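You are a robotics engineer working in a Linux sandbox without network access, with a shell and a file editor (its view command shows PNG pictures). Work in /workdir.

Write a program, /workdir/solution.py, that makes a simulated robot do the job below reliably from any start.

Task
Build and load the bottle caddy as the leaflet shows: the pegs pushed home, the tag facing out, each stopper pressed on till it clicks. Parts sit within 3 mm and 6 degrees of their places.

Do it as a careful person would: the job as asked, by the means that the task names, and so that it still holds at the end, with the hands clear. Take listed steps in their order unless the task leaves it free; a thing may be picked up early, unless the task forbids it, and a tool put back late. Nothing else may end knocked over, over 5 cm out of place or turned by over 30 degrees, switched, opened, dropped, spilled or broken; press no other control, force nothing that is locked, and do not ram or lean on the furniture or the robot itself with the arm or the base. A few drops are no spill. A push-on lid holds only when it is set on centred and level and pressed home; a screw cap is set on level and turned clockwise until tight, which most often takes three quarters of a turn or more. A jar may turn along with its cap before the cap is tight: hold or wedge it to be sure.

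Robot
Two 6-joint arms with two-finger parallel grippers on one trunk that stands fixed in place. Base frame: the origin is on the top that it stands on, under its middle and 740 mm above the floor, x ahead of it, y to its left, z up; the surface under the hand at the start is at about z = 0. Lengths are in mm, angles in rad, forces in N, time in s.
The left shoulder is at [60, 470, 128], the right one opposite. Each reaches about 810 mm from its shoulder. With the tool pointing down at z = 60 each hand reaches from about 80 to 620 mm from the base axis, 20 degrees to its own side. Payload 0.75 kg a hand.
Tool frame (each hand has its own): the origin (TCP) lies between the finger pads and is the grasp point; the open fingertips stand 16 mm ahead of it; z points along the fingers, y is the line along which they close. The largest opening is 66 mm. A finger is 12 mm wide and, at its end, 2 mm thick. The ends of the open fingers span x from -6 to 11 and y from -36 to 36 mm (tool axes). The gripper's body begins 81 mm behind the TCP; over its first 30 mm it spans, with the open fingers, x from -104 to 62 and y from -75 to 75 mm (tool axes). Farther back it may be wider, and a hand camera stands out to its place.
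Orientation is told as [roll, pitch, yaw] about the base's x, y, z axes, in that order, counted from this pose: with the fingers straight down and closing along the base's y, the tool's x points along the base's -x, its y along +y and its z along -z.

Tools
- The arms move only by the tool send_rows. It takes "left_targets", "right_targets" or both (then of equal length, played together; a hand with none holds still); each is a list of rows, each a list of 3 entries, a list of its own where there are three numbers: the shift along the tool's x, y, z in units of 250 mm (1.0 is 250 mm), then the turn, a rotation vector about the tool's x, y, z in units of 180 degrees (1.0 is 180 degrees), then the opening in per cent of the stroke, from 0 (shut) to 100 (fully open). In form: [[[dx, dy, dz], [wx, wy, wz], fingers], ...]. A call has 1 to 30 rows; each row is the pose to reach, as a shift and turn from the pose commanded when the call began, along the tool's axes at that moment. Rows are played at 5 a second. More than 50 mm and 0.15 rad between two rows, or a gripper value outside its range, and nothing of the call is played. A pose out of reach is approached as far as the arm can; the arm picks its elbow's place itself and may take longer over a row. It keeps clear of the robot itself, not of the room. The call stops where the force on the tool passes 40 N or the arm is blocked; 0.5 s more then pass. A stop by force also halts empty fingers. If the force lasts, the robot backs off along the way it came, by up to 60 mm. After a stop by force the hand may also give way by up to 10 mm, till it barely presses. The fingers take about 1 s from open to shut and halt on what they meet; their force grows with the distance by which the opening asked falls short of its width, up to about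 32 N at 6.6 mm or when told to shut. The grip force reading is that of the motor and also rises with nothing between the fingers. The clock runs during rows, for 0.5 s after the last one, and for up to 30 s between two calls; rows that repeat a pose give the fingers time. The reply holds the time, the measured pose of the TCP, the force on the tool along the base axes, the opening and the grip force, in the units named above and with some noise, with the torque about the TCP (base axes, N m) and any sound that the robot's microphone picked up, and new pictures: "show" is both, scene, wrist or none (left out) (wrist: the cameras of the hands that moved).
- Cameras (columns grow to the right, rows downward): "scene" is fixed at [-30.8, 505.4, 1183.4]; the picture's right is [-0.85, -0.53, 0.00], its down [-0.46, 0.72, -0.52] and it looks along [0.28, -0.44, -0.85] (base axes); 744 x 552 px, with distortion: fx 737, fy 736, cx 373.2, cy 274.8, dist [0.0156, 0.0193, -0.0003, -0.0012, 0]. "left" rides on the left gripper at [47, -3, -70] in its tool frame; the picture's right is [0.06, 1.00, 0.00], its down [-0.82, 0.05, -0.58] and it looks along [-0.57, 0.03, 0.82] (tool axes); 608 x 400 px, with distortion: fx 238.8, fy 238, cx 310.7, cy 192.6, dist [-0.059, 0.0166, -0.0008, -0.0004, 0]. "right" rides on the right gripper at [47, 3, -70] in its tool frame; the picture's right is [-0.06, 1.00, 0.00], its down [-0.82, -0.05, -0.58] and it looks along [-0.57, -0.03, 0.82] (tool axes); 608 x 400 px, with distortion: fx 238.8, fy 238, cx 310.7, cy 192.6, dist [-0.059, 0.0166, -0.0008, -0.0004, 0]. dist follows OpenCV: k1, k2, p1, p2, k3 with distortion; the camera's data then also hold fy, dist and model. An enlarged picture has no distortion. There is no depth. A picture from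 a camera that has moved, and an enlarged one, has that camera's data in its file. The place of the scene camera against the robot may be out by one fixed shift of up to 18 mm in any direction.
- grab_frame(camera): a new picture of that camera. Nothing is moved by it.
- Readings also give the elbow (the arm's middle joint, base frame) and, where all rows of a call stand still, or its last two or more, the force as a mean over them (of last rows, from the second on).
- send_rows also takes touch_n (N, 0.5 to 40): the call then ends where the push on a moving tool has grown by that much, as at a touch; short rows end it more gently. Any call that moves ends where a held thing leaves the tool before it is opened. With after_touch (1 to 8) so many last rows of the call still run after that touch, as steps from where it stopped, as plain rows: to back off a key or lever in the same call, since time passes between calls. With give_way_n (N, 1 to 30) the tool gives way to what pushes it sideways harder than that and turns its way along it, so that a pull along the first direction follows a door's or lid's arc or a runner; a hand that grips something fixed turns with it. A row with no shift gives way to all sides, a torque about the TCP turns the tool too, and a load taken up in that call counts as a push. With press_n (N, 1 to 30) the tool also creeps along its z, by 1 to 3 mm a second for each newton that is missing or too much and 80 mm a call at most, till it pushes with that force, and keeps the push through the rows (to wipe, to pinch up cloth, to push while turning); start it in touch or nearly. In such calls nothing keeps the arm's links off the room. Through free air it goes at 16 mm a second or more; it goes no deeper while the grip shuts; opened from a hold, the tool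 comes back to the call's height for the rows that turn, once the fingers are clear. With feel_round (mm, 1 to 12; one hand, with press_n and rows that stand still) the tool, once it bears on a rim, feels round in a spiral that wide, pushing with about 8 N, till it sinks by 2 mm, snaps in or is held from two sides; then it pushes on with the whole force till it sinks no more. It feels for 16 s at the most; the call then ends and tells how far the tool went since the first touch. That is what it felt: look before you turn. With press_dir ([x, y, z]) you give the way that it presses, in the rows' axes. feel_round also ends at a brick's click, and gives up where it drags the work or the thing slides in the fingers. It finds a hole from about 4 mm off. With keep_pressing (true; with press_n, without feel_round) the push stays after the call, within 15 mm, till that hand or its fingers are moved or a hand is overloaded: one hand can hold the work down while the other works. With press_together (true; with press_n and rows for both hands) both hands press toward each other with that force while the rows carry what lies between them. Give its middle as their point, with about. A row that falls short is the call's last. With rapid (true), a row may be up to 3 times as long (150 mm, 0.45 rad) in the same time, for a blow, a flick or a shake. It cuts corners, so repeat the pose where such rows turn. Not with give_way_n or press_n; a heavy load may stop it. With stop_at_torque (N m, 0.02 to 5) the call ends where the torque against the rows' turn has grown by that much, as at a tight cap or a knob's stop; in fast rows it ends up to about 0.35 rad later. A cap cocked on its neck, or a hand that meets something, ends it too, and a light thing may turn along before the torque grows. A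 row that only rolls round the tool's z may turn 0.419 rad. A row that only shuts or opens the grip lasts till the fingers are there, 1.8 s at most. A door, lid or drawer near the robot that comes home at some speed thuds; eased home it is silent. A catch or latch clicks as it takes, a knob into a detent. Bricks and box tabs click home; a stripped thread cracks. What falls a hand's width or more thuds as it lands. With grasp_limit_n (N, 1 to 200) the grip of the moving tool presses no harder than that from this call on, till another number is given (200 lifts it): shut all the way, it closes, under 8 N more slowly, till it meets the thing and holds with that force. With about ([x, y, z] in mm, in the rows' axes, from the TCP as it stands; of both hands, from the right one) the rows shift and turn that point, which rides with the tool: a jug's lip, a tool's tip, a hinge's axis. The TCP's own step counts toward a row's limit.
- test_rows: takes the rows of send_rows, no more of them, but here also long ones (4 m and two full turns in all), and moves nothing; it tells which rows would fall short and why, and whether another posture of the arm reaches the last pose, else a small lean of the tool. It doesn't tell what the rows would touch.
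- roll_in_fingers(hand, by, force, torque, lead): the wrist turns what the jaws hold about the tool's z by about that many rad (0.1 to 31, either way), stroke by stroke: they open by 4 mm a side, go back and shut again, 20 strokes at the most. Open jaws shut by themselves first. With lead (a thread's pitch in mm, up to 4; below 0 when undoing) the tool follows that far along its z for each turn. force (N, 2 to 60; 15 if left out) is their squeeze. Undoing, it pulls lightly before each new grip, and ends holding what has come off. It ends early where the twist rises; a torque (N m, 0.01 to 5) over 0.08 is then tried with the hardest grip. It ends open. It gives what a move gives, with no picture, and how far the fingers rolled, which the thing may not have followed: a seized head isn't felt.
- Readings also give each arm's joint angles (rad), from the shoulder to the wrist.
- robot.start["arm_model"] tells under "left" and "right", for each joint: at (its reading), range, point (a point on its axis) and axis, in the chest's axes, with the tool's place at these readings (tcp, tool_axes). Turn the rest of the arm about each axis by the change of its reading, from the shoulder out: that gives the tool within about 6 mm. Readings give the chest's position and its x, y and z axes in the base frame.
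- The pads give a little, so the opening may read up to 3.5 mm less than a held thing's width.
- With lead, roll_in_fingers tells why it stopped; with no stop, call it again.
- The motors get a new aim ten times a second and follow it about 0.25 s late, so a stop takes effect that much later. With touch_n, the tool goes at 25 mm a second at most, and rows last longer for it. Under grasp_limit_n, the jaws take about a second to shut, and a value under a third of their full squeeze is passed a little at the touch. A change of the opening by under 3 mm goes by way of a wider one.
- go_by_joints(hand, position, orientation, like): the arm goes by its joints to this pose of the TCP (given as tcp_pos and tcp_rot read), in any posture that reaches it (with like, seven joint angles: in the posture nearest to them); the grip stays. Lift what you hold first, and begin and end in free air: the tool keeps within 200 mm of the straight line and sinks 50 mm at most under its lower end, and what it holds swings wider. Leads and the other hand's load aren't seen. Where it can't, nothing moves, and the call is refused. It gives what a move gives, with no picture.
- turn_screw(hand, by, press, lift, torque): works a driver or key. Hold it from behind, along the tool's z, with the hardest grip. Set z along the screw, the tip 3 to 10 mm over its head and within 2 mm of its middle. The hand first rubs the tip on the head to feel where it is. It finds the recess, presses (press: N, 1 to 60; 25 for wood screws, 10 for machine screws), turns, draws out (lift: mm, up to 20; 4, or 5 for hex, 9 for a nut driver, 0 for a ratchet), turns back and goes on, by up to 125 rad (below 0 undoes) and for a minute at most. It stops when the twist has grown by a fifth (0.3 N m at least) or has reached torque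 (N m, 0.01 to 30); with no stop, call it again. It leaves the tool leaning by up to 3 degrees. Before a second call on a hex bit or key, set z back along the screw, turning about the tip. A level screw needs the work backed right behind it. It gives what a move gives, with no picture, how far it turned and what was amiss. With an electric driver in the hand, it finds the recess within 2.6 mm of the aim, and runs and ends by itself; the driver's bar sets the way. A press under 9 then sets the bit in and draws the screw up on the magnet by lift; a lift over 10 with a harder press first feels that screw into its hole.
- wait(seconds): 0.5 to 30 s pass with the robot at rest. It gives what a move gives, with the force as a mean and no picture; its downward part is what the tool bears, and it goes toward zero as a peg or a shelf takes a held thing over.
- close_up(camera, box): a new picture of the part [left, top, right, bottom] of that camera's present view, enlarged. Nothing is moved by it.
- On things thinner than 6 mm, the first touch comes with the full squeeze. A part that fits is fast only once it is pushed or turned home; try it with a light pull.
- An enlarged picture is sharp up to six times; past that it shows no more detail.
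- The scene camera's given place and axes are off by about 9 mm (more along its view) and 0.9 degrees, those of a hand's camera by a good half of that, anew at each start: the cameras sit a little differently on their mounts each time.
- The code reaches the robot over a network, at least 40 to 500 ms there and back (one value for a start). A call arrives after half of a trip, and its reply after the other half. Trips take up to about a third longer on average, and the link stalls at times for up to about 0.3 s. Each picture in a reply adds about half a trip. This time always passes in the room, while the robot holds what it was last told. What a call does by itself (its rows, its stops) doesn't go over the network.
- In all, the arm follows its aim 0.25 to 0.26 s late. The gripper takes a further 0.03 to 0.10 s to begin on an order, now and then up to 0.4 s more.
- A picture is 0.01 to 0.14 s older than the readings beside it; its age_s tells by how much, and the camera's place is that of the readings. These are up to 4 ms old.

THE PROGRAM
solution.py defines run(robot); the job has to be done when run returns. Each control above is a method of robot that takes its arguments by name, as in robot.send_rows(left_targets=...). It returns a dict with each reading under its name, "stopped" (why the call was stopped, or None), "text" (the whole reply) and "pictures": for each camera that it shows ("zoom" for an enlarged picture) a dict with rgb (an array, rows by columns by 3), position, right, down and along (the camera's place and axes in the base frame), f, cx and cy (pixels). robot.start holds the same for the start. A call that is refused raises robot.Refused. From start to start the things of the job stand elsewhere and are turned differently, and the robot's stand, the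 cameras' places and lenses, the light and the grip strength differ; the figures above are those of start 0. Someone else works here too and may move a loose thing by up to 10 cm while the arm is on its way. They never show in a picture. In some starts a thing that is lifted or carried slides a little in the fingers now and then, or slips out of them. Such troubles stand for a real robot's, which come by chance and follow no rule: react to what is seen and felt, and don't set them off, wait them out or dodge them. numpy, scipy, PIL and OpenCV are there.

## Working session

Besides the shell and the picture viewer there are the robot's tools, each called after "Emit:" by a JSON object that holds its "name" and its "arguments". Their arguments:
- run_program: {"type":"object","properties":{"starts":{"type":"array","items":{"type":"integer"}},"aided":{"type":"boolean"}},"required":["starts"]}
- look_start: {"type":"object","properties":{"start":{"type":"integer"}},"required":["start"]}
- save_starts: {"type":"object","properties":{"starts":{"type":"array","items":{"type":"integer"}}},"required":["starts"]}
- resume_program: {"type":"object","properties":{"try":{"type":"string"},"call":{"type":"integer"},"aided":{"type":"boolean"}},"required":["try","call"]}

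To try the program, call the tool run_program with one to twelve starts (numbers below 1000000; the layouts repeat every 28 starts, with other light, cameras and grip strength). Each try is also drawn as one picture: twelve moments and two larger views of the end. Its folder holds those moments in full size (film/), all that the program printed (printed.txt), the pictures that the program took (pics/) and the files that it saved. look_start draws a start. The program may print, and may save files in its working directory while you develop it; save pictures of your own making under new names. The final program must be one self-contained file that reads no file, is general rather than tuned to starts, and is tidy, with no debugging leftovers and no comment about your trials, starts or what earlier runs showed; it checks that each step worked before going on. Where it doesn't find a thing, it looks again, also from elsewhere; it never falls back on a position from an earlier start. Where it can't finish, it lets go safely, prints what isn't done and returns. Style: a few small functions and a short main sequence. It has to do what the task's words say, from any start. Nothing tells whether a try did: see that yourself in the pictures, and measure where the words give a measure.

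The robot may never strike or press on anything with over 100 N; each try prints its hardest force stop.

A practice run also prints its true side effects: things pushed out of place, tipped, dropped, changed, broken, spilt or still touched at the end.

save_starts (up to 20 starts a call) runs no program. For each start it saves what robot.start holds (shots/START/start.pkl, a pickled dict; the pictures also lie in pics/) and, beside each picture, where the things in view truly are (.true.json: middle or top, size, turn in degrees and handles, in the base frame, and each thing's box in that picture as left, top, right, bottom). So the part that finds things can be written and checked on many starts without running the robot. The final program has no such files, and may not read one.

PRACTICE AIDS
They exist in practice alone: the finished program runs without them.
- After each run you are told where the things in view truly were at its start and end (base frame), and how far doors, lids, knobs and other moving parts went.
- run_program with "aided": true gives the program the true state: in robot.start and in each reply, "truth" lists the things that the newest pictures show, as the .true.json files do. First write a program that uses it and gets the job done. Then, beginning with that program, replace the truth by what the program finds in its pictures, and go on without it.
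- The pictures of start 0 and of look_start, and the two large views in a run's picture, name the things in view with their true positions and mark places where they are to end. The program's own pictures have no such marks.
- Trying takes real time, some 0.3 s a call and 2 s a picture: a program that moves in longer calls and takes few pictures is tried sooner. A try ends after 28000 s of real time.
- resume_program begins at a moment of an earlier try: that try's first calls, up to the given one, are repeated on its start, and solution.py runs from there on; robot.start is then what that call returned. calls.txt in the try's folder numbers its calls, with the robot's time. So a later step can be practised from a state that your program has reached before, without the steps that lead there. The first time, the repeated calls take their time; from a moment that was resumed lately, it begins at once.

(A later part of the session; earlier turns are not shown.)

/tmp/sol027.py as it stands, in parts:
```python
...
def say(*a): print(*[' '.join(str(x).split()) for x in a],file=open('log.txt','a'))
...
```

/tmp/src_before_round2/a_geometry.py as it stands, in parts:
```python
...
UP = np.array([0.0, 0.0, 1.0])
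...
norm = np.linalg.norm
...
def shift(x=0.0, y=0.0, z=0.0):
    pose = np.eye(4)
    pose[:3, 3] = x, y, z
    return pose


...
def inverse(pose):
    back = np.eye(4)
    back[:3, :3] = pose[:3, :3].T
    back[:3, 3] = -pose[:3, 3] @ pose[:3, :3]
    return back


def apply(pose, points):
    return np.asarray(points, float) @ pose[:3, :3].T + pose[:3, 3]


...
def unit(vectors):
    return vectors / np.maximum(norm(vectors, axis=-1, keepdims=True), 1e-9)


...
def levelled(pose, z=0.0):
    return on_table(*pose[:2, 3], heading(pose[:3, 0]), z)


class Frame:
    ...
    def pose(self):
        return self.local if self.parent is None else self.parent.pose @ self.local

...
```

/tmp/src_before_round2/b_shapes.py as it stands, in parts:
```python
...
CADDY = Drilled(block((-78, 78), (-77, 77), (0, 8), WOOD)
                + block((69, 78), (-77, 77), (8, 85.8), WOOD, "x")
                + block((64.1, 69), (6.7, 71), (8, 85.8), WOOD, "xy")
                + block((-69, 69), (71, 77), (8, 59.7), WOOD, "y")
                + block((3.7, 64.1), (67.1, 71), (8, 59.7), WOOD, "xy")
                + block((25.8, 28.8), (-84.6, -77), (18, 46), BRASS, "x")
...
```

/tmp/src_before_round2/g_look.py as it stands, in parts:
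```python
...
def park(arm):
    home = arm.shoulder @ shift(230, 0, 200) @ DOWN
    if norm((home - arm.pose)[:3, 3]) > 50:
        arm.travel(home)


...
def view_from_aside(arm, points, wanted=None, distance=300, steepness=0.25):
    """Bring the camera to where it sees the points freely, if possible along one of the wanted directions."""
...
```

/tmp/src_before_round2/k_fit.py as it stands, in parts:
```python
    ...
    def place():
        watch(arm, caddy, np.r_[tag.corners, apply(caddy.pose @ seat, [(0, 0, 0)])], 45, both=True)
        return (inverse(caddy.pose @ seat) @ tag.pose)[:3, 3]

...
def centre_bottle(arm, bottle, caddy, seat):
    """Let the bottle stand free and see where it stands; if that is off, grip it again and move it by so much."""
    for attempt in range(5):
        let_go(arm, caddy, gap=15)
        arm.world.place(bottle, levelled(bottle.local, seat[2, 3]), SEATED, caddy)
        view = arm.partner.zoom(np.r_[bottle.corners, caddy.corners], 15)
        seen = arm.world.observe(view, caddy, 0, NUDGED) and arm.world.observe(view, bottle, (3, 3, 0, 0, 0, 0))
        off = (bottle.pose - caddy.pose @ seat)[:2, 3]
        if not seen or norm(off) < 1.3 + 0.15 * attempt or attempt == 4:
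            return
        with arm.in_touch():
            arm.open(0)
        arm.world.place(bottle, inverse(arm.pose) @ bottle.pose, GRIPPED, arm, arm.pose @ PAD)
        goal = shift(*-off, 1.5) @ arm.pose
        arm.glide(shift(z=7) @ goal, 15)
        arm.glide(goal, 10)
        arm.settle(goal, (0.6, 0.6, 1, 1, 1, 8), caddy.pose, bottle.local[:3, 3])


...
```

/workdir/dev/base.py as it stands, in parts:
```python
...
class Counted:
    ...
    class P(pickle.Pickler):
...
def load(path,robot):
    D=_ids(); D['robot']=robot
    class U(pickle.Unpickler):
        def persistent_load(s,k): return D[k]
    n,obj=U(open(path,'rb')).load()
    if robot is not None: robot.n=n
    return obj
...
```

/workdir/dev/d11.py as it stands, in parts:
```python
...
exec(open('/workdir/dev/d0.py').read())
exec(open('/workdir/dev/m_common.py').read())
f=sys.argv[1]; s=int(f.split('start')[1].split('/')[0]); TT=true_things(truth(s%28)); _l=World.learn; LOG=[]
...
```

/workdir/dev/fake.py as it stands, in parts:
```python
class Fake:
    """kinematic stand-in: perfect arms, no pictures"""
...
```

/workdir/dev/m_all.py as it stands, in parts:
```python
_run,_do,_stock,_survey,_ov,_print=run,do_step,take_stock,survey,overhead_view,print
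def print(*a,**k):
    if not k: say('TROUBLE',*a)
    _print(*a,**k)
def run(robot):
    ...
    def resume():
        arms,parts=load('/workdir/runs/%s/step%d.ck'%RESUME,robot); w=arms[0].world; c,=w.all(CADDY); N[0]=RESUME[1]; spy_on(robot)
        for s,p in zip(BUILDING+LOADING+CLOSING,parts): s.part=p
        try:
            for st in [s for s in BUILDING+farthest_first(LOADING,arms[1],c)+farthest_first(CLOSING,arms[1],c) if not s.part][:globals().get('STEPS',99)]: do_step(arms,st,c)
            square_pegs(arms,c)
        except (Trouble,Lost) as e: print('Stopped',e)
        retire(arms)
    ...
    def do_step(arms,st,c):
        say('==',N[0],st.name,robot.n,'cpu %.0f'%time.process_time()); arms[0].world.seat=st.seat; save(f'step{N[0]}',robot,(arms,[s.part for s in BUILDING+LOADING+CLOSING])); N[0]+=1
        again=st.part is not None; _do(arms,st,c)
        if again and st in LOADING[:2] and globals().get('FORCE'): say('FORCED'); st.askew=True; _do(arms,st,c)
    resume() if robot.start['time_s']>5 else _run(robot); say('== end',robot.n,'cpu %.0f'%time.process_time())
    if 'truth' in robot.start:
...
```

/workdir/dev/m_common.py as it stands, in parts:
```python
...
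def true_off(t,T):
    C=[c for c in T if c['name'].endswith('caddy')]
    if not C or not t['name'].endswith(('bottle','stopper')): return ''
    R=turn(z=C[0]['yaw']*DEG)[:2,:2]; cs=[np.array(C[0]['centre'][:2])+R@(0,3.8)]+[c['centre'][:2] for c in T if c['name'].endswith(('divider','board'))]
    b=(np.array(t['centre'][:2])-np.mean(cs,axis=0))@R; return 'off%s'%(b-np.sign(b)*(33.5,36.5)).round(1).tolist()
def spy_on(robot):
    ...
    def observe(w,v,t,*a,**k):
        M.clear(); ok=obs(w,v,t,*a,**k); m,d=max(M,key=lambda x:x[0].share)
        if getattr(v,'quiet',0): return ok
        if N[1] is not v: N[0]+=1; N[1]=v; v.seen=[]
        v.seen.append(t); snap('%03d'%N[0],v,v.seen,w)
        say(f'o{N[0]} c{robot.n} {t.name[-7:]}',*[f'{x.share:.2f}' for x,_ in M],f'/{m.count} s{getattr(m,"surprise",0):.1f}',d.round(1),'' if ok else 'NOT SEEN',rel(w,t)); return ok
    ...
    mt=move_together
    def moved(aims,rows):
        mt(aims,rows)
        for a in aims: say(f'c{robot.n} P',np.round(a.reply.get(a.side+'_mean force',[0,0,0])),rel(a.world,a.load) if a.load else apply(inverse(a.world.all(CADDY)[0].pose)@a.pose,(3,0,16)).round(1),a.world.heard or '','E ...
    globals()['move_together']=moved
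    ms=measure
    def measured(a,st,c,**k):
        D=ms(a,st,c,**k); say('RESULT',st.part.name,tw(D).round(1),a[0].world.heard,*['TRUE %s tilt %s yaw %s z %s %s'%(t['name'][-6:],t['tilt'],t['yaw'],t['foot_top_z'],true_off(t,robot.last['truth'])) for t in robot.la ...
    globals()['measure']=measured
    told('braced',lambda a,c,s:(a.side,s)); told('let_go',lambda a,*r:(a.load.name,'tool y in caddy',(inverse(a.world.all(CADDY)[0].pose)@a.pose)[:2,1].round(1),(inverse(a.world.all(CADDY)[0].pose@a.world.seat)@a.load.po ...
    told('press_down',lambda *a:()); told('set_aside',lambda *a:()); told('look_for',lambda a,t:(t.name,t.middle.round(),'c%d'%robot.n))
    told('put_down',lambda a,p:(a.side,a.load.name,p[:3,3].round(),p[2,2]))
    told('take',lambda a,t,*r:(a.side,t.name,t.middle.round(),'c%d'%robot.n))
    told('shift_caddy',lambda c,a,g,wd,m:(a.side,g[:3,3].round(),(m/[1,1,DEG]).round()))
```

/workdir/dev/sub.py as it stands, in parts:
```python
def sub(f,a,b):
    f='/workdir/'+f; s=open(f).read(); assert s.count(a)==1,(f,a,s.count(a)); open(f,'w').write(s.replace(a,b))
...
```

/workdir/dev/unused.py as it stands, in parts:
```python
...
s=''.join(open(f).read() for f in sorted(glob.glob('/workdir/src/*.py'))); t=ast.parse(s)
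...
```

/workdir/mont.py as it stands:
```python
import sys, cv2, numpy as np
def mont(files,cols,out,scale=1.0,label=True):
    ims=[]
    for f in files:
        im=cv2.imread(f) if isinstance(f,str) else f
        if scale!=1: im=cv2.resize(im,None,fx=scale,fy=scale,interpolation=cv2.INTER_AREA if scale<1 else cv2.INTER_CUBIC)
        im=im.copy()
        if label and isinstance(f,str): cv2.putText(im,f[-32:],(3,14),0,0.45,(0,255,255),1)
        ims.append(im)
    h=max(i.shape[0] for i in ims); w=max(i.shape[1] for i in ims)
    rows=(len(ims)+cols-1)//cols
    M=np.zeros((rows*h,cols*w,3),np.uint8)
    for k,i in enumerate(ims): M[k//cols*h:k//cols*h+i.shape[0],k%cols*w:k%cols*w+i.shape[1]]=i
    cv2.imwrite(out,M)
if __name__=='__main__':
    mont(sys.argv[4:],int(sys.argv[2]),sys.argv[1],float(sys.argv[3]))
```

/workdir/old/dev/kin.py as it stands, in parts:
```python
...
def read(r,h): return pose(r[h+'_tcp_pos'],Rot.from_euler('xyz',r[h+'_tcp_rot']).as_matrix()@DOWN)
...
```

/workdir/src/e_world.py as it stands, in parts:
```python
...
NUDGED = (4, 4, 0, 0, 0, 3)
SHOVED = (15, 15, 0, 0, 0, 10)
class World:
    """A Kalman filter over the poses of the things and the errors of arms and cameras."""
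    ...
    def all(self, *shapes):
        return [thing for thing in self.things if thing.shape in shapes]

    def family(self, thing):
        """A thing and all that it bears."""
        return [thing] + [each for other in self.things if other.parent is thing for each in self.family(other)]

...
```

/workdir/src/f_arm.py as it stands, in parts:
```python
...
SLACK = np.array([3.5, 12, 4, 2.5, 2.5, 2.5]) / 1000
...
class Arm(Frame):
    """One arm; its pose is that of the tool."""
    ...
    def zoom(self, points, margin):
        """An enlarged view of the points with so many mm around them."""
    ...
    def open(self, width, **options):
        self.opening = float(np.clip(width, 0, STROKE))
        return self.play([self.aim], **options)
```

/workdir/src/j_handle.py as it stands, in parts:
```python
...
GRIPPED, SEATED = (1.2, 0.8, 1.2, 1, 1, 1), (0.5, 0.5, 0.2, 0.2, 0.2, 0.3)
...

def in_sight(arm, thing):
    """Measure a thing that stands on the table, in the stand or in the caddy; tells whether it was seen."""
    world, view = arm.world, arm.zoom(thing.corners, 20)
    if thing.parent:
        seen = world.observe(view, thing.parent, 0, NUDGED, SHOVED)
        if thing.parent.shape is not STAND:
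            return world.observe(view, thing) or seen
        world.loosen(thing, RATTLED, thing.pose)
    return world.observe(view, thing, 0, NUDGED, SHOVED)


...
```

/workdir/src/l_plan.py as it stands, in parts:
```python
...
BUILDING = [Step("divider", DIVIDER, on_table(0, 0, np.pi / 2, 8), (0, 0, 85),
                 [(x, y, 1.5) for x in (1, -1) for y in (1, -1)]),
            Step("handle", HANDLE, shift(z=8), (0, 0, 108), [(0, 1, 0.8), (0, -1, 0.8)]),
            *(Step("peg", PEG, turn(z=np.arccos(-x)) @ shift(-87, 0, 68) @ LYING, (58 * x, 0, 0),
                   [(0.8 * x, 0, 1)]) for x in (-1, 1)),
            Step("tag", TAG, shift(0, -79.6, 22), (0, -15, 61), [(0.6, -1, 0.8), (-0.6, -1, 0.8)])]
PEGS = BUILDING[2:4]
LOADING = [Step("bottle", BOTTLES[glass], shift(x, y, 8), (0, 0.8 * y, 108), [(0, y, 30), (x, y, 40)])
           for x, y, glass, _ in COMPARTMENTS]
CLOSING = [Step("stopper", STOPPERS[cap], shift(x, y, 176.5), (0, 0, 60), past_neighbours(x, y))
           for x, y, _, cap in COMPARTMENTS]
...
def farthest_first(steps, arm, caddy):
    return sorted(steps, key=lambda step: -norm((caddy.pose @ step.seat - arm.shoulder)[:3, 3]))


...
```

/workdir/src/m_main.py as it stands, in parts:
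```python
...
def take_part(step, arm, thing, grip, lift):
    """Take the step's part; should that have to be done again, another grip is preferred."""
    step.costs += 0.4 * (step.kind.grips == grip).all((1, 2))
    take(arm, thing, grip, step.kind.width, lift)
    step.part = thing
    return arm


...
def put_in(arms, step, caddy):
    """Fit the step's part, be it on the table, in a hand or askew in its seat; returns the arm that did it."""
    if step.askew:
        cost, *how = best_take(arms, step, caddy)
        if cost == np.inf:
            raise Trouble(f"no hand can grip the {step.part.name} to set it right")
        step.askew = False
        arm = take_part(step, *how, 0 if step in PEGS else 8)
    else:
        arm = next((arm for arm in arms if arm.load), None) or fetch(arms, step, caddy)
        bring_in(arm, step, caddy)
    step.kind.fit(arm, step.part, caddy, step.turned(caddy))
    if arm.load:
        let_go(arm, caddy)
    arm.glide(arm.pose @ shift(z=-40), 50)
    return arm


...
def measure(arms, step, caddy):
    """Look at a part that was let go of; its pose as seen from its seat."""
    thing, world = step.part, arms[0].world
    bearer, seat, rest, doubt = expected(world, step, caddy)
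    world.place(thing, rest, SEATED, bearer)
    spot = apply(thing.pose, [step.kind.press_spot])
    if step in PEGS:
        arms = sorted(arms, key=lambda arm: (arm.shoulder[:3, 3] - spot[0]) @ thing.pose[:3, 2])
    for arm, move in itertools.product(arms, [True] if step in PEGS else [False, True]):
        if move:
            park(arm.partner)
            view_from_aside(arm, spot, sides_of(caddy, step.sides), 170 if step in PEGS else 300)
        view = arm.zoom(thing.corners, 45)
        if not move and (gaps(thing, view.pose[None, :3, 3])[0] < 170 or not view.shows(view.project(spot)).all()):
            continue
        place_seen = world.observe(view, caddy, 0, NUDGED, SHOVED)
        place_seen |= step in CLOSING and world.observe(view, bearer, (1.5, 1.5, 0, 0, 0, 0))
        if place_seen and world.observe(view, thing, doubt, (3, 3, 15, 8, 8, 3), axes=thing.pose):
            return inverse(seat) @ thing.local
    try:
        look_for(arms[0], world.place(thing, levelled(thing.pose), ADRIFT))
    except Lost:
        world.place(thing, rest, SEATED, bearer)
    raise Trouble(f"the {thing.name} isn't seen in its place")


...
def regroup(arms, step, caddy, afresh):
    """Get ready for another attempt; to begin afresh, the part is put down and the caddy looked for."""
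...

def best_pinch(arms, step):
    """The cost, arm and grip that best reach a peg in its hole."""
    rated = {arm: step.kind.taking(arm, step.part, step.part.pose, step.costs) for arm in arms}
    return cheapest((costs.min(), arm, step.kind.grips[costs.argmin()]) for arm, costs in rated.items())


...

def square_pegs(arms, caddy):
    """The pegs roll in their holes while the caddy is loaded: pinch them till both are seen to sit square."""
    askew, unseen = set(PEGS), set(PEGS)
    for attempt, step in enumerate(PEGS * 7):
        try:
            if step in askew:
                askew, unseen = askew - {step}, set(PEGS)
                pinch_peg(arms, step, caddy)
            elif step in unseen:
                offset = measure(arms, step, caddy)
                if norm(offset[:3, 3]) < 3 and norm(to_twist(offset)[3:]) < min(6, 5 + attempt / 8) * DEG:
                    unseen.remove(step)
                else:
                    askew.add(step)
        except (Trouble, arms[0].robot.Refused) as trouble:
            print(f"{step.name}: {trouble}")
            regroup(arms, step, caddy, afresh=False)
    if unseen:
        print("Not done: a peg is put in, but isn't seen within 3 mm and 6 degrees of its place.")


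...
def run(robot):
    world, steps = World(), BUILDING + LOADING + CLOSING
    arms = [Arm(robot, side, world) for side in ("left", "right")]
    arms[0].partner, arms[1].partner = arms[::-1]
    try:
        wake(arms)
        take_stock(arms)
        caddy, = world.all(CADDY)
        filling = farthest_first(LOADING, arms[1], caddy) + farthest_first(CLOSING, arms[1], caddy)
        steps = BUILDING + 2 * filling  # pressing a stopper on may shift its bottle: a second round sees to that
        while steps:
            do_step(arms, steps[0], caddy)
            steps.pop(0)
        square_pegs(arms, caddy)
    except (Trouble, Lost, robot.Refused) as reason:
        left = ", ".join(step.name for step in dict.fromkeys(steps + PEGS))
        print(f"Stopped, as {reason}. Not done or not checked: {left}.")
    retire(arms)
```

```bash
cd /workdir && rm -f v/a.png && python3 mont.py v/a.png 3 1 runs/037_start266/o_{181,184,194,195,196,200}.png; cat src/c_vision.py | sed -n 45,156p
```

```text
        return np.concatenate([flat, np.ones_like(flat[..., :1])], -1) @ self.pose[:3, :3].T

    def at_height(self, pixels, z):
        rays = self.rays(pixels)
        return self.pose[:3, 3] + rays * (z - self.pose[2, 3]) / np.minimum(rays[..., 2:], -1e-6)

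    def shows(self, pixels):
        column, row = np.clip(pixels, 0, np.array(self.free.shape[::-1]) - 1).astype(int).T
        return self.free[row, column].T > 0

    def sample(self, pixels):
        return cv2.remap(self.soft, pixels.astype(np.float32), None, cv2.INTER_LINEAR, borderMode=cv2.BORDER_REPLICATE)

    def cast(self, pixels, things):
        """Depth and colour that the given things would show at these pixels."""
        return cast_things(things, self.pose[:3, 3], self.rays(pixels))


def visible_edges(view, thing, others):
    """The thing's edge points in view: places, pixels, normals and the change of tint across each."""
    local, along = thing.shape.edges(apply(inverse(thing.pose), view.pose[:3, 3]))
    points, sharp = apply(thing.pose, local), np.arange(len(local)) < thing.shape.sharp
    pixels = view.project(points)
    depth = apply(inverse(view.pose), points)[:, 2]
    tangent = view.project(apply(thing.pose, local + along)) - pixels
    keep = np.flatnonzero(view.shows(pixels) & (depth > 15) & (norm(tangent, axis=1) * depth > 0.25 * view.f))
    things = [thing] + [other for other in others if other is not thing]
    keep = keep[view.cast(pixels[keep], things)[0] > depth[keep] - 0.3]
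    normals = unit(tangent[keep]) @ np.array([[0, 1], [-1, 0]])
    (far_a, colour_a), (far_b, colour_b) = (view.cast(pixels[keep] + side * normals, things) for side in (-0.5, 0.5))
    real = (colour_a != colour_b) | sharp[keep] | (np.maximum(far_a, far_b) > depth[keep] + 8)
    change = tint(COLOURS[colour_b]) - tint(COLOURS[colour_a])
    return points[keep][real], pixels[keep][real], normals[real], change[real]


def edge_candidates(view, pixels, normals, change, reach):
    """Along each normal, the offsets of the picture's likeliest edges and how well each suits."""
    steps = np.arange(-reach - 2, reach + 3)
    spots = pixels[:, None] + steps[:, None] * normals[:, None]
    line = view.sample(spots)
    slope = norm(line[:, 2:] - line[:, :-2], axis=2)
    before, here, after = slope[:, :-2], slope[:, 1:-1], slope[:, 2:]
    offsets = steps[2:-2] + np.clip((after - before) / (2 * np.maximum(2 * here - before - after, 1e-6)), -0.5, 0.5)
    tints = tint(line)
    seen = tints[:, 4:] - tints[:, :-4]
    size = norm(change, axis=1)[:, None]
    agree = np.einsum("nsk,nk->ns", seen, unit(change))
    coloured = np.clip(agree / (0.5 * size + 1e-6), 0, 1) * np.clip(agree / (norm(seen, axis=2) + 1e-6), 0, 1) ** 2
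    shaded = 0.5 * np.clip(abs(seen[..., 0]) / 0.05 - 0.25, 0, 1) / (1 + (norm(seen[..., 1:], axis=2) / 0.25) ** 4)
    plain = 0.25 * np.clip(norm(seen, axis=2) / 0.1 - 0.3, 0, 1) * (agree > -0.5 * norm(seen, axis=2))
    scores = np.max([coloured, plain, shaded * np.exp(-(size / 0.15) ** 2)], axis=0)
    scores *= (here >= before) * (here > after) * view.shows(spots[:, 2:-2])
    best = np.argsort(-scores, axis=1)[:, :4]
    return np.take_along_axis(offsets, best, 1), np.take_along_axis(scores, best, 1)


def edge_slopes(view, points, normals, pose):
    """How far each edge pixel moves along its normal with a twist of the pose."""
    local = apply(inverse(view.pose), points)
    pull = np.c_[normals, -(normals * local[:, :2]).sum(1) / local[:, 2]] * view.f / local[:, 2:]
    pull = pull @ view.pose[:3, :3].T @ pose[:3, :3]
    return np.c_[pull, np.cross(apply(inverse(pose), points), pull)]


def best_twist(slopes, offsets, scores, so_far, reach):
    """The twist, in units of its doubt, that brings most edges onto a candidate; each edge's support and miss."""
    spread = np.sqrt((slopes ** 2).mean(0)) + 1e-9
    twists = np.random.default_rng(0).normal(size=(24 if reach > 6 else 1, 6)) * np.minimum(1, reach / 3 / spread)
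    twists[0] = 0
    for blur in np.geomspace(max(reach / 3, 1), 0.7, 10):
        misses = offsets - (twists @ slopes.T)[..., None]
        likely = scores * np.exp(-0.5 * (misses / blur) ** 2)
        total = likely.sum(2) + 1e-9
        weight = total / (total + 0.15) / (2 * blur ** 2)
        normal = (slopes.T * weight[:, None]) @ slopes + np.eye(6)
        aims = (likely * offsets).sum(2) / total
        merit = np.log(total + 0.15).sum(1) - 2 * ((twists + so_far) ** 2).sum(1)
        order = np.argsort(-merit)[:max(1, int(0.8 * len(twists)))]
        twists = np.linalg.solve(normal, ((weight * aims) @ slopes - so_far)[..., None])[order, :, 0]
    return twists[0], total[order[0]], aims[order[0]] - slopes @ twists[0]


class Match:
    """Where a view shows a thing that lies within a spread of twists; share is how much of its outline was found."""

    def __init__(self, view, thing, others, spread, edges=visible_edges):
        self.share, self.count, self.surprise = 0.0, 0, 0.0
        self.found = Thing(thing.name, thing.shape, thing.pose)
        others = [other for other in others if other is not thing]
        so_far, reach = np.zeros(6), None
        for last in (False, False, False, True):
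            points, pixels, normals, change = edges(view, self.found, others)
            if change.any(1).sum() < 8:
                return
            slopes = edge_slopes(view, points, normals, self.found.pose)
            reach = reach or int(np.clip(2.5 * norm(slopes @ spread) / len(slopes) ** 0.5 + 2, 4, 60))
            offsets, scores = edge_candidates(view, pixels, normals, change, reach)
            twist, support, misses = best_twist(slopes @ spread, offsets, scores, so_far, reach)
            so_far += twist
            self.found.correct(spread @ twist)
            if last or reach <= 3:
                break
            reach = max(3, reach // 4)
        self.share, self.count = float((support[change.any(1)] > 0.12).mean()), int(change.any(1).sum())
        self.surprise = norm(so_far)
        noise = 0.3 ** 2 + (0.15 * norm(slopes[:, :3], axis=1)) ** 2
        weights, glare = support / (support + 0.15) / noise / max(4, len(slopes) / 24), np.sign(change[:, 0])
        slopes_net = slopes - np.outer(glare, (weights * glare) @ slopes / (weights @ glare ** 2 + 0.6 / noise.mean()))
        weight, pull = (slopes_net.T * weights) @ slopes, (slopes_net.T * weights) @ misses
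        depth = np.r_[0.006 * (points.mean(0) - view.pose[:3, 3]) @ self.found.pose[:3, :3], 0, 0, 0]
        discount = np.eye(6) - np.outer(weight @ depth, depth) / (1 + depth @ weight @ depth)
        self.weight, self.pull = discount @ weight, discount @ pull
```

View /workdir/v/a.png

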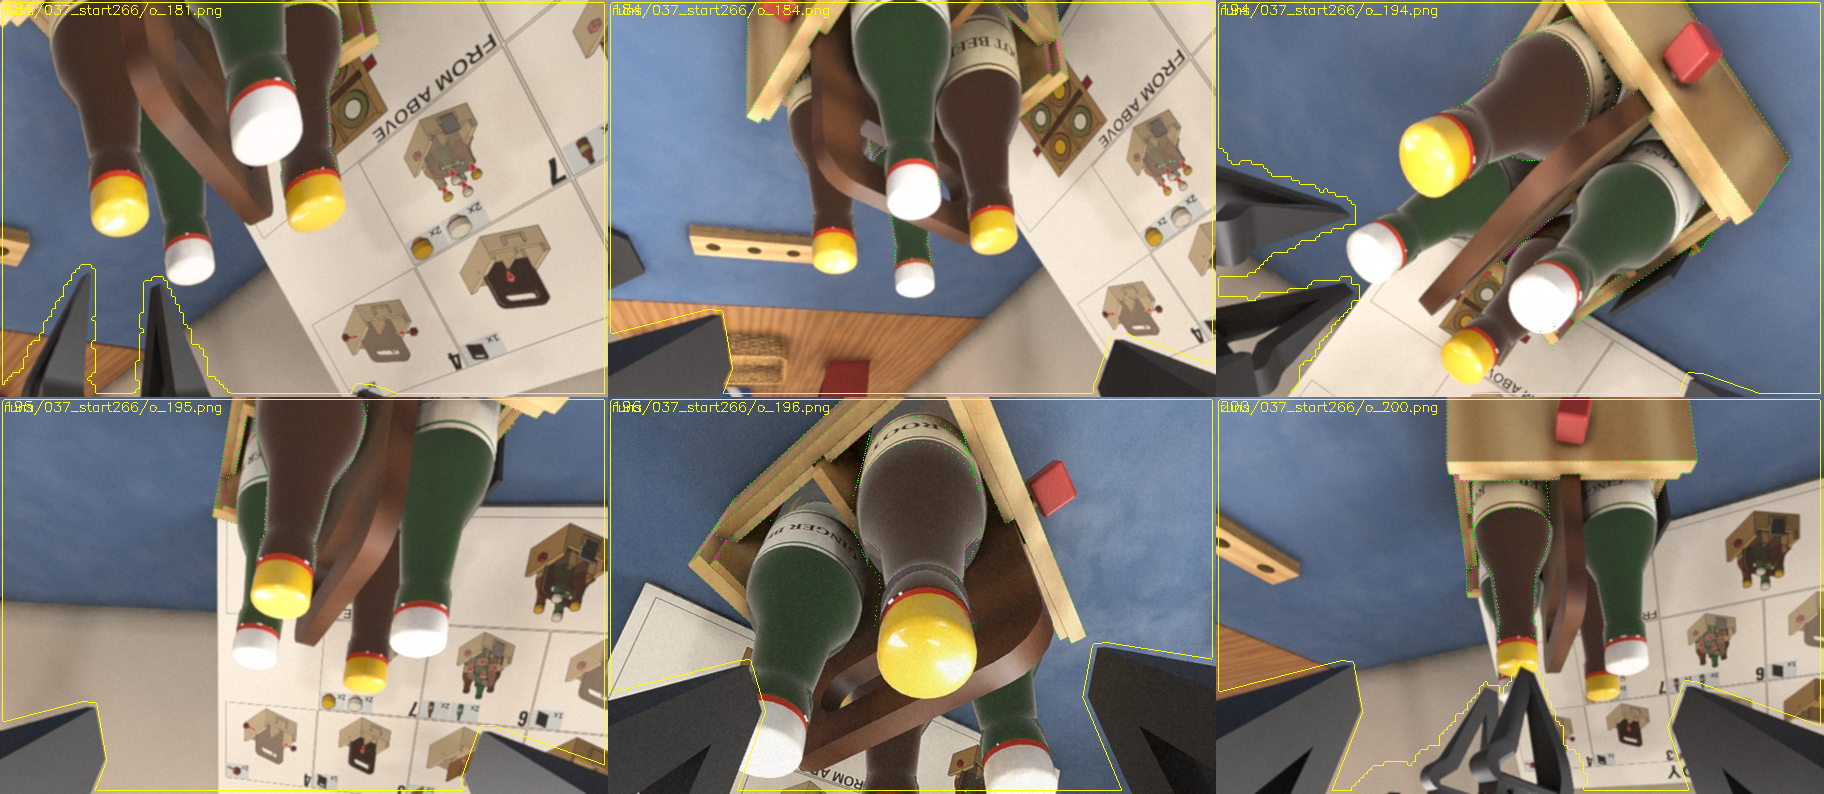

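```bash
cd /workdir && grep -n -B12 -A3 -m1 "pop" runs/037_start280/log.txt | cut -c1-140; grep -n "RESULT\|PRESS_DOWN" runs/037_start280/log.txt | tail -9 | cut -c1-150; echo; grep -n -B7 -A2 "can't reach there" runs/037_start266/log.txt | cut -c1-140; echo; for d in runs/02[5679]* runs/03[057]*; do sed '/^== 13/,$d' $d/log.txt 2>/dev/null | grep "^RESULT.*bottle" | sed 's/.*bottle \[//; s/\].*//' ; done | python3 -c "
import sys,numpy as np
A=np.array([l.split() for l in sys.stdin],float); print(len(A)); print(A[(abs(A[:,2])>1.5)|(np.hypot(A[:,3],A[:,4])>1.5)])"
```

```text
435-c540 P [ 7. -12. 4.] rel [ 2.4 -1. 2.3 -0.2 0.3 -0.1]  
436-c541 P [ 7. -13. 6.] rel [ 2.3 -0.6 1. -0.2 0.3 -0.1]  
437-c542 P [ 5. -8. 6.] rel [ 2.2 -0.5 0.8 -0.2 0.3 -0.1]  
438-c543 P [ 7. -12. 11.] rel [ 2.2 -0.4 0.5 -0.3 0.3 -0.2]  
439-c544 P [ 7. -11. 13.] rel [ 2.7 0.1 -0. -0.5 0.1 -0.3]  
440-c545 P [ 2. -3. 10.] rel [ 3.3 0.9 0.1 -0.3 0. -0. ]  
441-c546 P [ 2. -4. 13.] rel [ 3.5 1.3 -0.2 -0.2 -0. -0.1]  
442-c547 P [-2. 2. 13.] rel [ 3.5 1.3 -0.3 -0.2 -0. -0.1]  
443-c548 P [-4. 5. 14.] rel [ 3.4 1.2 -0.3 -0.2 -0. -0.1]  
444-c549 P [-3. 4. 18.] rel [ 3.6 1.2 -0.4 0.2 -0. -0.2]  
445-c550 P [-1. 1. 23.] rel [ 3.5 0.8 -0.4 0. -0.1 -0.1]  
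446-c551 P [-2. 2. 26.] rel [ 3.3 0.9 -0.5 0. -0.1 -0.1] ['snap'] 
447:c552 P [ 6. -10. 4.] rel [ 2.9 0.6 -0. 0.1 0. -0.1] ['snap', 'pop'] 
448-c553 F [-8. 12. -9.] rel [ 3.3 3.5 45.5 0.2 0.1 0. ]
449-o122 c555 caddy 0.97 /40 s0.3 [-0.2 -0.4 0.1 -0. -0. -0.2]  
450-o122 c555 bottle 0.83 /99 s2.3 [-2.2 0.1 -0.5 -0.1 -0. 0. ]  at [1.1 0.5]
635:RESULT brown bottle [ 0.6 0.1 -0. 0.1 -0. -0.1] ['snap'] TRUE bottle tilt 0 yaw 136.0 z [8.0, 186.0] off[0.7, -0.1]
639:RESULT green bottle [-0.7 -0.5 0. 0.1 -0.2 -0.2] ['snap'] TRUE bottle tilt 0 yaw 53.0 z [8.0, 186.0] off[0.3, 1.4]
657:RESULT green bottle [-0.3 1.1 0. -0. 0. 0.3] ['snap'] TRUE bottle tilt 0 yaw 54.0 z [8.0, 186.0] off[-0.1, -0.0]
662:RESULT white stopper [-0.4 -0.7 -0.9 -0.5 1.1 -0. ] ['snap', 'pop', 'snap'] TRUE topper tilt 0 yaw 67.0 z [177.0, 205.0] off[0.9, 0.7]
667:RESULT yellow stopper [ 0.2 -0.1 -0.7 0.5 0.5 -0. ] ['snap'] TRUE topper tilt 0 yaw 16.0 z [177.0, 205.0] off[-2.1, 0.6]
672:RESULT yellow stopper [ 0.1 0.1 -1.5 0.5 0.1 -0. ] ['snap'] TRUE topper tilt 0 yaw -43.0 z [177.0, 205.0] off[0.7, -0.1]
677:RESULT white stopper [ 0.2 -0.3 -1. 0.5 -0.5 -0. ] ['snap'] TRUE topper tilt 0 yaw 155.0 z [177.0, 205.0] off[-0.1, -0.0]
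698:RESULT peg [ 1.2 -0.2 -0.7 0.1 -3.4 1.1] ['snap'] TRUE ng peg tilt 4 yaw 59.0 z [57.0, 78.0]
701:RESULT peg [ 1.2 0.5 -0.6 0.4 -3.5 -0.2] ['snap'] TRUE ng peg tilt 4 yaw -121.0 z [57.0, 78.0]

348-== 5 bottle 392 cpu 88
349-TAKE right brown bottle [ 351. -218. 89.] c393
350-o91 c398 bottle 0.75 0.72 0.75 /99 s1.3 [-0.5 -1.4 0.2 -0.3 0.4 0.9]  
351-o92 c400 bottle 0.87 /61 s1.2 [ 0.7 -0.1 -0.4 -0. -0.1 0. ]  
352-settle 0.6 in 0
353-c403 F [ 1. -0. 6.] 
354-o93 c405 bottle 1.00 /25 s2.3 [ 6.4 7.6 2.9 2.5 -2.1 0. ]  rel [ 46.1 185.9 16.4 -1.8 -2.7 -1.6]
355:TROUBLE bottle: the right arm can't reach there
356:TROUBLE bottle: the right arm can't reach there
357-SET_ASIDE
358-PUT_DOWN right brown bottle [ 406. -254. 0.] 1.0

346
[[ 7.8  6.6  0.1 -1.3 -1.3 -0.1]
 [ 0.8  0.5 -8.4 -3.   0.2  0.1]]
```

```bash
cd /workdir && grep -n -B6 -A8 "finds no free way" runs/037_start281/log.txt | cut -c1-140; echo; grep -n -B7 -A8 "held up on its way" runs/037_start284/log.txt | cut -c1-140; echo; grep -n -B6 -A4 "TROUBLE.*falls short" runs/037_start287/log.txt | cut -c1-160
```

```text
314-TAKE right green bottle [ 342. -203. 89.] c356
315-o85 c360 bottle 0.77 0.80 0.81 /179 s1.4 [-0. 0.1 -0.1 0.3 0.4 1. ]  
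316-o86 c362 bottle 0.80 /174 s1.2 [-0.4 0.3 0.1 0.2 0.2 0.1]  
317-settle 0.4 in 0
318-c365 F [-2. -1. 3.] 
319-o87 c367 bottle 0.70 0.71 0.70 /154 s0.5 [-0.5 0.6 -0. 0.2 0.4 -0.1]  rel [-238.2 169. 14.1 0.6 -0.4 2.1]
320:TROUBLE bottle: the right arm finds no free way
321-o88 c371 caddy 0.00 0.00 /0 s0.0 [0. 0. 0. 0. 0. 0.] NOT SEEN 
322-o89 c374 caddy 0.95 /251 s0.6 [-0.7 -0.8 -0.4 0. 0.1 -0.1]  
323-o89 c374 bottle 0.85 /189 s1.9 [ 1.5 -1.8 1.6 0.3 0.1 0.1]  rel [ -1.5 -28.3 95.1 1.7 0.5 0.5]
324-settle 0.3 in 1
325-o90 c377 caddy 0.97 /254 s0.7 [-0.4 0.6 -0.5 0. 0. 0. ]  
326-o90 c377 bottle 0.86 /183 s0.5 [ 1.1 -1.2 -0.1 -0.3 -0.3 0.1]  rel [ 0.7 -1.6 89.9 -0.5 -0.3 0.2]
327-settle 0.7 in 0
328-o91 c379 caddy 0.96 /253 s0.6 [-0.3 0.6 -0.3 0. 0. -0. ]  

329-o86 c414 bottle 0.78 0.78 0.77 /86 s1.6 [-0.8 -0.4 -0.2 -0.3 0.4 -0. ]  
330-o87 c416 bottle 0.77 0.78 0.77 /97 s1.0 [-0.9 -0.4 0.5 -0.1 0.1 -0. ]  
331-settle 0.6 in 0
332-c419 F [-6. 10. 0.] 
333-o88 c421 bottle 0.74 0.69 0.70 /69 s0.8 [-0.5 0.8 0.5 0.2 0.6 -0. ]  rel [-177.6 121. 13. 0.5 -0.3 -10.1]
334-KEYS {'stopped in row 9 (left hand)': 'the held thing left the tool; the commanded pose is now the measured one'}
335-c422 F [ 4. -5. 5.] rel [-173.2 37.4 73.5 -0.1 -1.3 -9.3] EXTRA stopped in row 9 (left hand): the held thing left the tool; the commande
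336:TROUBLE bottle: the left arm was held up on its way: stopped in row 9 (left hand): the held thing left the tool; the commanded pose is n
337-LOOK_FOR brown bottle [437. -65. 89.] c425
338-LOOK not found brown bottle [437. -65. 89.] 0.09 2
339-o89 c430 bottle 0.88 /192 s1.6 [ 1.9 -1.9 -0.8 0.4 -0.3 0. ]  
340-o90 c430 bottle 0.93 /203 s1.5 [ 1.7 0.3 -0.4 0.1 0. -0. ]  
341-found brown bottle [ 412. -102. 89.] 0.60 3
342-TAKE left brown bottle [ 412. -102. 89.] c432
343-o91 c436 bottle 0.77 0.78 0.78 /81 s1.1 [-0.1 0.8 0.7 -0.2 0.2 0. ]  
344-o92 c438 bottle 0.77 0.72 0.72 /83 s1.9 [ 0.9 -0.4 0.8 -0.3 -0.1 0. ]  

152-c176 F [-0. 1. 4.] 
153-o36 c178 peg 0.85 /60 s1.0 [ 0. 0. -1.4 -0.2 -0.1 -1.1]  rel [ 27.6 354.1 397.9 -163.6 -0.6 -0.2]
154-PUT_DOWN left peg [ 117. -119. 9.] 6.123233995736766e-17
155-o37 c184 peg 0.94 /67 s2.2 [ 1.4 0.4 0.4 -0.7 2.5 -0.7]  rel [ 18.2 15.9 -97. 75.1 1.9 0.7]
156-KEYS {'left hand out of reach, approached as far as the arm can': "row 2 (row 2: the arm would meet the robot's body; short by 6.0 mm and 0.0 rad)"}
157-c185 F [1. 2. 4.] rel [ 26.3 16.5 -96.6 75.2 1.5 0.4] EXTRA left hand out of reach, approached as far as the arm can: row 2 (row 2: the arm would meet the r
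158:TROUBLE peg: the left arm falls short
159-SET_ASIDE
160-PUT_DOWN left peg [107. 143. 9.] 6.123233995736766e-17
161-o38 c190 peg 0.99 /69 s1.7 [ 0.4 1.6 3. 0.8 -0.5 0.1]  rel [ 24.3 198.1 93.7 -159.1 -0.2 0.6]
162-c192 F [-0. 2. 10.] rel [ 57.5 199.7 94.6 -159.7 -0.6 0.1]
```

```bash
cd /workdir && python3 - <<'E'
exec(open('dev/sub.py').read())
sub('src/j_handle.py','''def in_sight(arm, thing):
''','''def observe_top(world, view, thing):
    """Learn from a view of a part in the caddy; a bottle is best told by its stopper, if it has one."""
    return any(world.observe(view, each) for each in reversed(world.family(thing)))


def in_sight(arm, thing):
''')
sub('src/j_handle.py','''            return world.observe(view, thing) or seen''','''            return observe_top(world, view, thing) or seen''')
sub('src/k_fit.py','''        arm.world.place(bottle, levelled(bottle.local, seat[2, 3]), SEATED, caddy)
        view = arm.partner.zoom(np.r_[bottle.corners, caddy.corners], 15)
        seen = arm.world.observe(view, caddy, 0, NUDGED) and arm.world.observe(view, bottle, (3, 3, 0, 0, 0, 0))
''','''        arm.world.place(bottle, levelled(bottle.local, seat[2, 3]), (3, 3, 0.1, 0.1, 0.1, 0), caddy)
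        view = arm.partner.zoom(np.r_[bottle.corners + 20 * UP, caddy.corners], 15)
        seen = arm.world.observe(view, caddy, 0, NUDGED) and observe_top(arm.world, view, bottle)
''')
sub('src/m_main.py','''take_part(step, *how, 0 if step in PEGS else 8)''','''take_part(step, *how, 8 if step in CLOSING else 0)''')
sub('src/m_main.py','''    world.place(thing, rest, SEATED, bearer)
    spot = apply(thing.pose, [step.kind.press_spot])
''','''    spot = apply(world.place(thing, rest, SEATED, bearer).pose, [step.kind.press_spot])
''')
sub('src/m_main.py','''            return inverse(seat) @ thing.local
    try:''','''            if (thing.local - seat)[2, 3] > -5:
                return inverse(seat) @ thing.local
            world.place(thing, rest, SEATED, bearer)
    try:''')
sub('src/m_main.py','''def best_pinch(arms, step):
''','''def sight_stoppers(arms, caddy):
    """Measure with both cameras where the stoppers and so the bottles are; the steps whose stoppers aren't seen."""
    world, unseen = arms[0].world, set(CLOSING)
    for bottle, stopper in zip(LOADING, CLOSING):
        world.place(bottle.part, levelled(bottle.part.local, bottle.seat[2, 3]), (2, 2, 0, 0, 0, 0), caddy)
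        world.place(stopper.part, inverse(bottle.seat) @ stopper.seat, (0, 0, 0.5, 0, 0, 0), bottle.part)
    points = np.concatenate([thing.corners for thing in world.family(caddy)])
    for arm in sorted(arms, key=lambda arm: norm(arm.pose[:3, 3] - caddy.middle)):
        park(arm.partner)
        view_from_aside(arm, caddy.corners, [UP], 380, 0.55)
        view = arm.zoom(points, 10)
        if world.observe(view, caddy, 0, NUDGED, SHOVED):
            unseen -= {step for step in CLOSING if world.observe(view, step.part)}
    return unseen


def centre_bottles(arms, caddy):
    """Pressing a stopper on may shift its bottle: set them right till all are seen in their places."""
    for attempt in range(6):
        step = LOADING[0]
        try:
            doubtful = {step for step in LOADING if step.part.parent is not caddy} or sight_stoppers(arms, caddy)
            doubtful |= {step for step in CLOSING if step.heard[-1:] == ["pop"]}
            astray = [step for step in LOADING if norm((step.part.local - step.seat)[:2, 3]) > 1.8 + 0.2 * attempt]
            if not doubtful and not astray:
                return
            for step in doubtful:
                do_step(arms, step, caddy)
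            for step in () if doubtful else astray:
                arms[0].world.heard, step.askew = step.heard, True
                put_in(arms, step, caddy)
        except (Trouble, arms[0].robot.Refused) as trouble:
            print(f"{step.name}: {trouble}")
            regroup(arms, step, caddy, afresh=False)
    print("Not done: a bottle or stopper is put in, but isn't seen within 3 mm and 6 degrees of its place.")


def best_pinch(arms, step):
''')
sub('src/m_main.py','''        filling = farthest_first(LOADING, arms[1], caddy) + farthest_first(CLOSING, arms[1], caddy)
        steps = BUILDING + 2 * filling  # pressing a stopper on may shift its bottle: a second round sees to that
''','''        steps = BUILDING + farthest_first(LOADING, arms[1], caddy) + farthest_first(CLOSING, arms[1], caddy)
''')
sub('src/m_main.py','''        square_pegs(arms, caddy)
    except (Trouble, Lost, robot.Refused) as reason:
        left = ", ".join(step.name for step in dict.fromkeys(steps + PEGS))
        print(f"Stopped, as {reason}. Not done or not checked: {left}.")
''','''        centre_bottles(arms, caddy)
        square_pegs(arms, caddy)
    except (Trouble, Lost, robot.Refused) as reason:
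        print(f"Stopped, as {reason}. Not done:", *(f"{step.name}," for step in steps), "the last check of all parts.")
''')
sub('dev/m_all.py','''            square_pegs(arms,c)
''','''            centre_bottles(arms,c)
            if not globals().get('NOPEG'): square_pegs(arms,c)
''')
sub('dev/m_all.py','''        again=st.part is not None; _do(arms,st,c)
        if again and st in LOADING[:2] and globals().get('FORCE'): say('FORCED'); st.askew=True; _do(arms,st,c)
''','''        _do(arms,st,c)
''')
sub('dev/m_common.py','''    globals()['measure']=measured
''','''    globals()['measure']=measured
    ss=sight_stoppers
    def sighted(a,c):
        say('== sight',robot.n); u=ss(a,c); T=robot.last.get('truth',[])
        say('SIGHT',len(u),*[str((s.part.local-s.seat)[:2,3].round(1).tolist())+' z%.1f '%(k.part.local[2,3]-168.5)+''.join(true_off(t,T) for t in T if t['name'].endswith('stopper') and norm(k.part.middle-t['centre'])<30)+' |' for s,k in zip(LOADING,CLOSING)]); return u
    globals()['sight_stoppers']=sighted
''')
E
cat runs/037_start266/ck.txt | tr '\n' ' '; echo "RESUME=('037_start266',13); NOPEG=1" > dev/m_r.py; ./build.sh dev/m_common.py dev/m_all.py dev/m_r.py; awk 'length>120' src/*; python3 dev/unused.py
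```

```text
step0 23 step1 75 step2 112 step3 208 step4 336 step5 392 step6 477 step7 537 step8 593 step9 628 step10 660 step11 692 step12 726 step13 757 step14 758 step15 762 step16 806 unused ['run', '_']
undefined {'trouble', 'refusal', 'reason'}
long slot_in 53
long insert_peg 47
spread ['axes']
finger_edges ['others']
long route 32
```

```bash
cd /workdir && cat dev/fake.py; sed -n 72,83p dev/base.py
```

```text
class Fake:
    """kinematic stand-in: perfect arms, no pictures"""
    class Refused(Exception): pass
    def __init__(s,n):
        s.start=pickle.load(open(f'/workdir/shots/{n}/start.pkl','rb')); s.start['truth']=truth(n)
        s.r=dict(s.start); s.P={h:readpose(s.r,h) for h in('left','right')}; s.calls=0; s.rows=0
    def send_rows(s,**k):
        s.calls+=1
        for h in s.P:
            rows=k.get(h+'_targets')
            if rows:
                s.rows+=len(rows); last=s.P[h]
                for r in rows:
                    T=s.P[h]@from_twist(np.r_[np.array(r[0])*250,np.array(r[1])*np.pi]); d=to_twist(inverse(last)@T); last=T
                    assert norm(d[:3])<50 and norm(d[3:])<.15,d
                s.P[h]=T; s.r=dict(s.r); s.r[h+'_tcp_pos']=T[:3,3]; s.r[h+'_tcp_rot']=Rotation.from_matrix((T@DOWN)[:3,:3]).as_euler('xyz'); s.r[h+'_gripper_width']=rows[-1][2]*.66
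        s.r['stopped']=None; s.r['text']=''; s.r['pictures']={}
        return s.r
    with open(f'{name}.ck','wb') as f: P(f).dump((robot.n,obj))
    open('ck.txt','a').write(f'{name} {robot.n}\n')
def load(path,robot):
    D=_ids(); D['robot']=robot
    class U(pickle.Unpickler):
        def persistent_load(s,k): return D[k]
    n,obj=U(open(path,'rb')).load()
    if robot is not None: robot.n=n
    return obj
def say(*a): print(*[' '.join(str(x).split()) for x in a],file=open('log.txt','a'))
def snap(name,view,things,world):
    im=overlay(view,things,world.things,1,name); im[cv2.Canny(view.free*255,1,2)>0]=(0,255,255); cv2.imwrite(f'o_{name}.png',im,[cv2.IMWRITE_PNG_COMPRESSION,1])
```

```bash
cd /workdir && cat > dev/t9.py <<'E'
# smoke test of centre_bottles with a kinematic fake; prints the views chosen
exec(open('/workdir/dev/base.py').read()); exec(open('/workdir/dev/fake.py').read())
for d in sorted(glob.glob('/workdir/runs/037*')):
    R=Fake(0); arms,parts=load(d+'/step13.ck',R); w=arms[0].world; c,=w.all(CADDY)
    for a in arms: R.P[a.side]=a.read; a.aim=a.joints; a.sag=np.zeros(6); R.r.update({k:v for k,v in a.reply.items() if k.startswith(a.side)})
    DROOP=np.zeros(6); SLACK=SLACK/1000
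    for s,p in zip(BUILDING+LOADING+CLOSING,parts): s.part=p
    def zoom(a,pts,m):
        if m==10:
            L=apply(inverse(a.camera.pose),c.corners); px=a.lens.centre+a.lens.f*L[:,:2]/L[:,2:]; v=a.camera.pose[:3,3]-c.middle
            print(d[-12:],a.side,'dist %.0f steep %.2f'%(norm(v),unit(v)[2]),px.min(0).round(),px.max(0).round())
    Arm.zoom=zoom; World.observe=lambda *a,**k:True; Arm.anchor=lambda a:setattr(a,'anchored',True)
    op=globals().setdefault('op0',Arm.open); Arm.open=lambda a,wd,**k:op(a,wd or 28,**k)
    LOADING[1].part.local=shift(3)@LOADING[1].seat
    centre_bottles(arms,c)
E
python3 dev/t9.py 2>&1 | tail -60
```

```text
037_start258 right dist 418 steep 0.91 [239. -14.] [386. 153.]
037_start258 left dist 360 steep 0.89 [219. -35.] [395. 168.]
037_start258 left dist 387 steep 0.79 [222. -21.] [382. 162.]
037_start258 right dist 386 steep 0.92 [234. -18.] [392. 164.]
037_start265 right dist 368 steep 0.94 [237. -14.] [374. 146.]
037_start265 left dist 410 steep 0.94 [228. -19.] [388. 155.]
037_start265 left dist 449 steep 0.90 [238.  -6.] [379. 151.]
037_start265 right dist 351 steep 0.95 [218. -40.] [392. 167.]
037_start266 right dist 321 steep 0.92 [230. -59.] [417. 162.]
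037_start266 left dist 358 steep 0.92 [242. -12.] [387. 152.]
037_start266 right dist 382 steep 0.91 [236.  -4.] [380. 152.]
037_start266 left dist 364 steep 0.86 [224. -18.] [377. 162.]
037_start274 right dist 422 steep 0.90 [236. -16.] [378. 146.]
037_start274 left dist 385 steep 0.94 [230. -25.] [396. 158.]
037_start274 left dist 452 steep 0.91 [237. -10.] [380. 148.]
037_start274 right dist 374 steep 0.92 [223. -36.] [394. 158.]
037_start276 right dist 377 steep 0.92 [231. -31.] [399. 164.]
037_start276 left dist 359 steep 0.98 [220. -46.] [404. 163.]
037_start276 left dist 430 steep 0.97 [235. -17.] [382. 147.]
037_start276 right dist 338 steep 0.88 [217. -39.] [402. 173.]
037_start277 left dist 440 steep 0.94 [238.  -8.] [382. 150.]
037_start277 right dist 433 steep 0.80 [246.   1.] [379. 141.]
037_start277 left dist 337 steep 0.92 [220. -38.] [409. 171.]
037_start277 right dist 410 steep 0.91 [235. -23.] [386. 151.]
037_start278 right dist 417 steep 0.89 [233. -19.] [384. 151.]
037_start278 left dist 369 steep 0.89 [231. -37.] [392. 157.]
037_start278 left dist 408 steep 0.93 [254.   7.] [380. 146.]
037_start278 right dist 332 steep 0.92 [213. -51.] [397. 166.]
037_start279 right dist 334 steep 0.85 [237. -39.] [418. 159.]
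037_start279 left dist 394 steep 0.91 [236. -15.] [391. 162.]
037_start279 right dist 366 steep 0.97 [230. -25.] [395. 162.]
037_start279 left dist 332 steep 0.87 [213. -34.] [392. 172.]
037_start280 right dist 434 steep 0.91 [238.  -7.] [382. 154.]
037_start280 left dist 356 steep 0.89 [217. -25.] [384. 155.]
037_start280 left dist 510 steep 0.93 [248.   4.] [372. 141.]
037_start280 right dist 339 steep 0.92 [237.  -6.] [386. 157.]
037_start281 right dist 383 steep 0.89 [229. -11.] [390. 168.]
037_start281 left dist 386 steep 0.96 [226. -29.] [390. 159.]
037_start281 left dist 364 steep 0.93 [246. -19.] [396. 148.]
037_start281 right dist 488 steep 0.88 [253.  21.] [358. 145.]
037_start284 right dist 472 steep 0.86 [251. -10.] [379. 139.]
037_start284 left dist 353 steep 0.94 [218. -44.] [392. 158.]
037_start284 left dist 381 steep 0.97 [242. -34.] [401. 154.]
037_start284 right dist 369 steep 0.90 [243. -15.] [395. 143.]
037_start287 left dist 459 steep 0.95 [246.   1.] [376. 145.]
037_start287 right dist 357 steep 0.94 [230. -21.] [394. 161.]
037_start287 left dist 367 steep 0.92 [240. -20.] [397. 162.]
037_start287 right dist 440 steep 0.92 [242.  -9.] [386. 153.]
```

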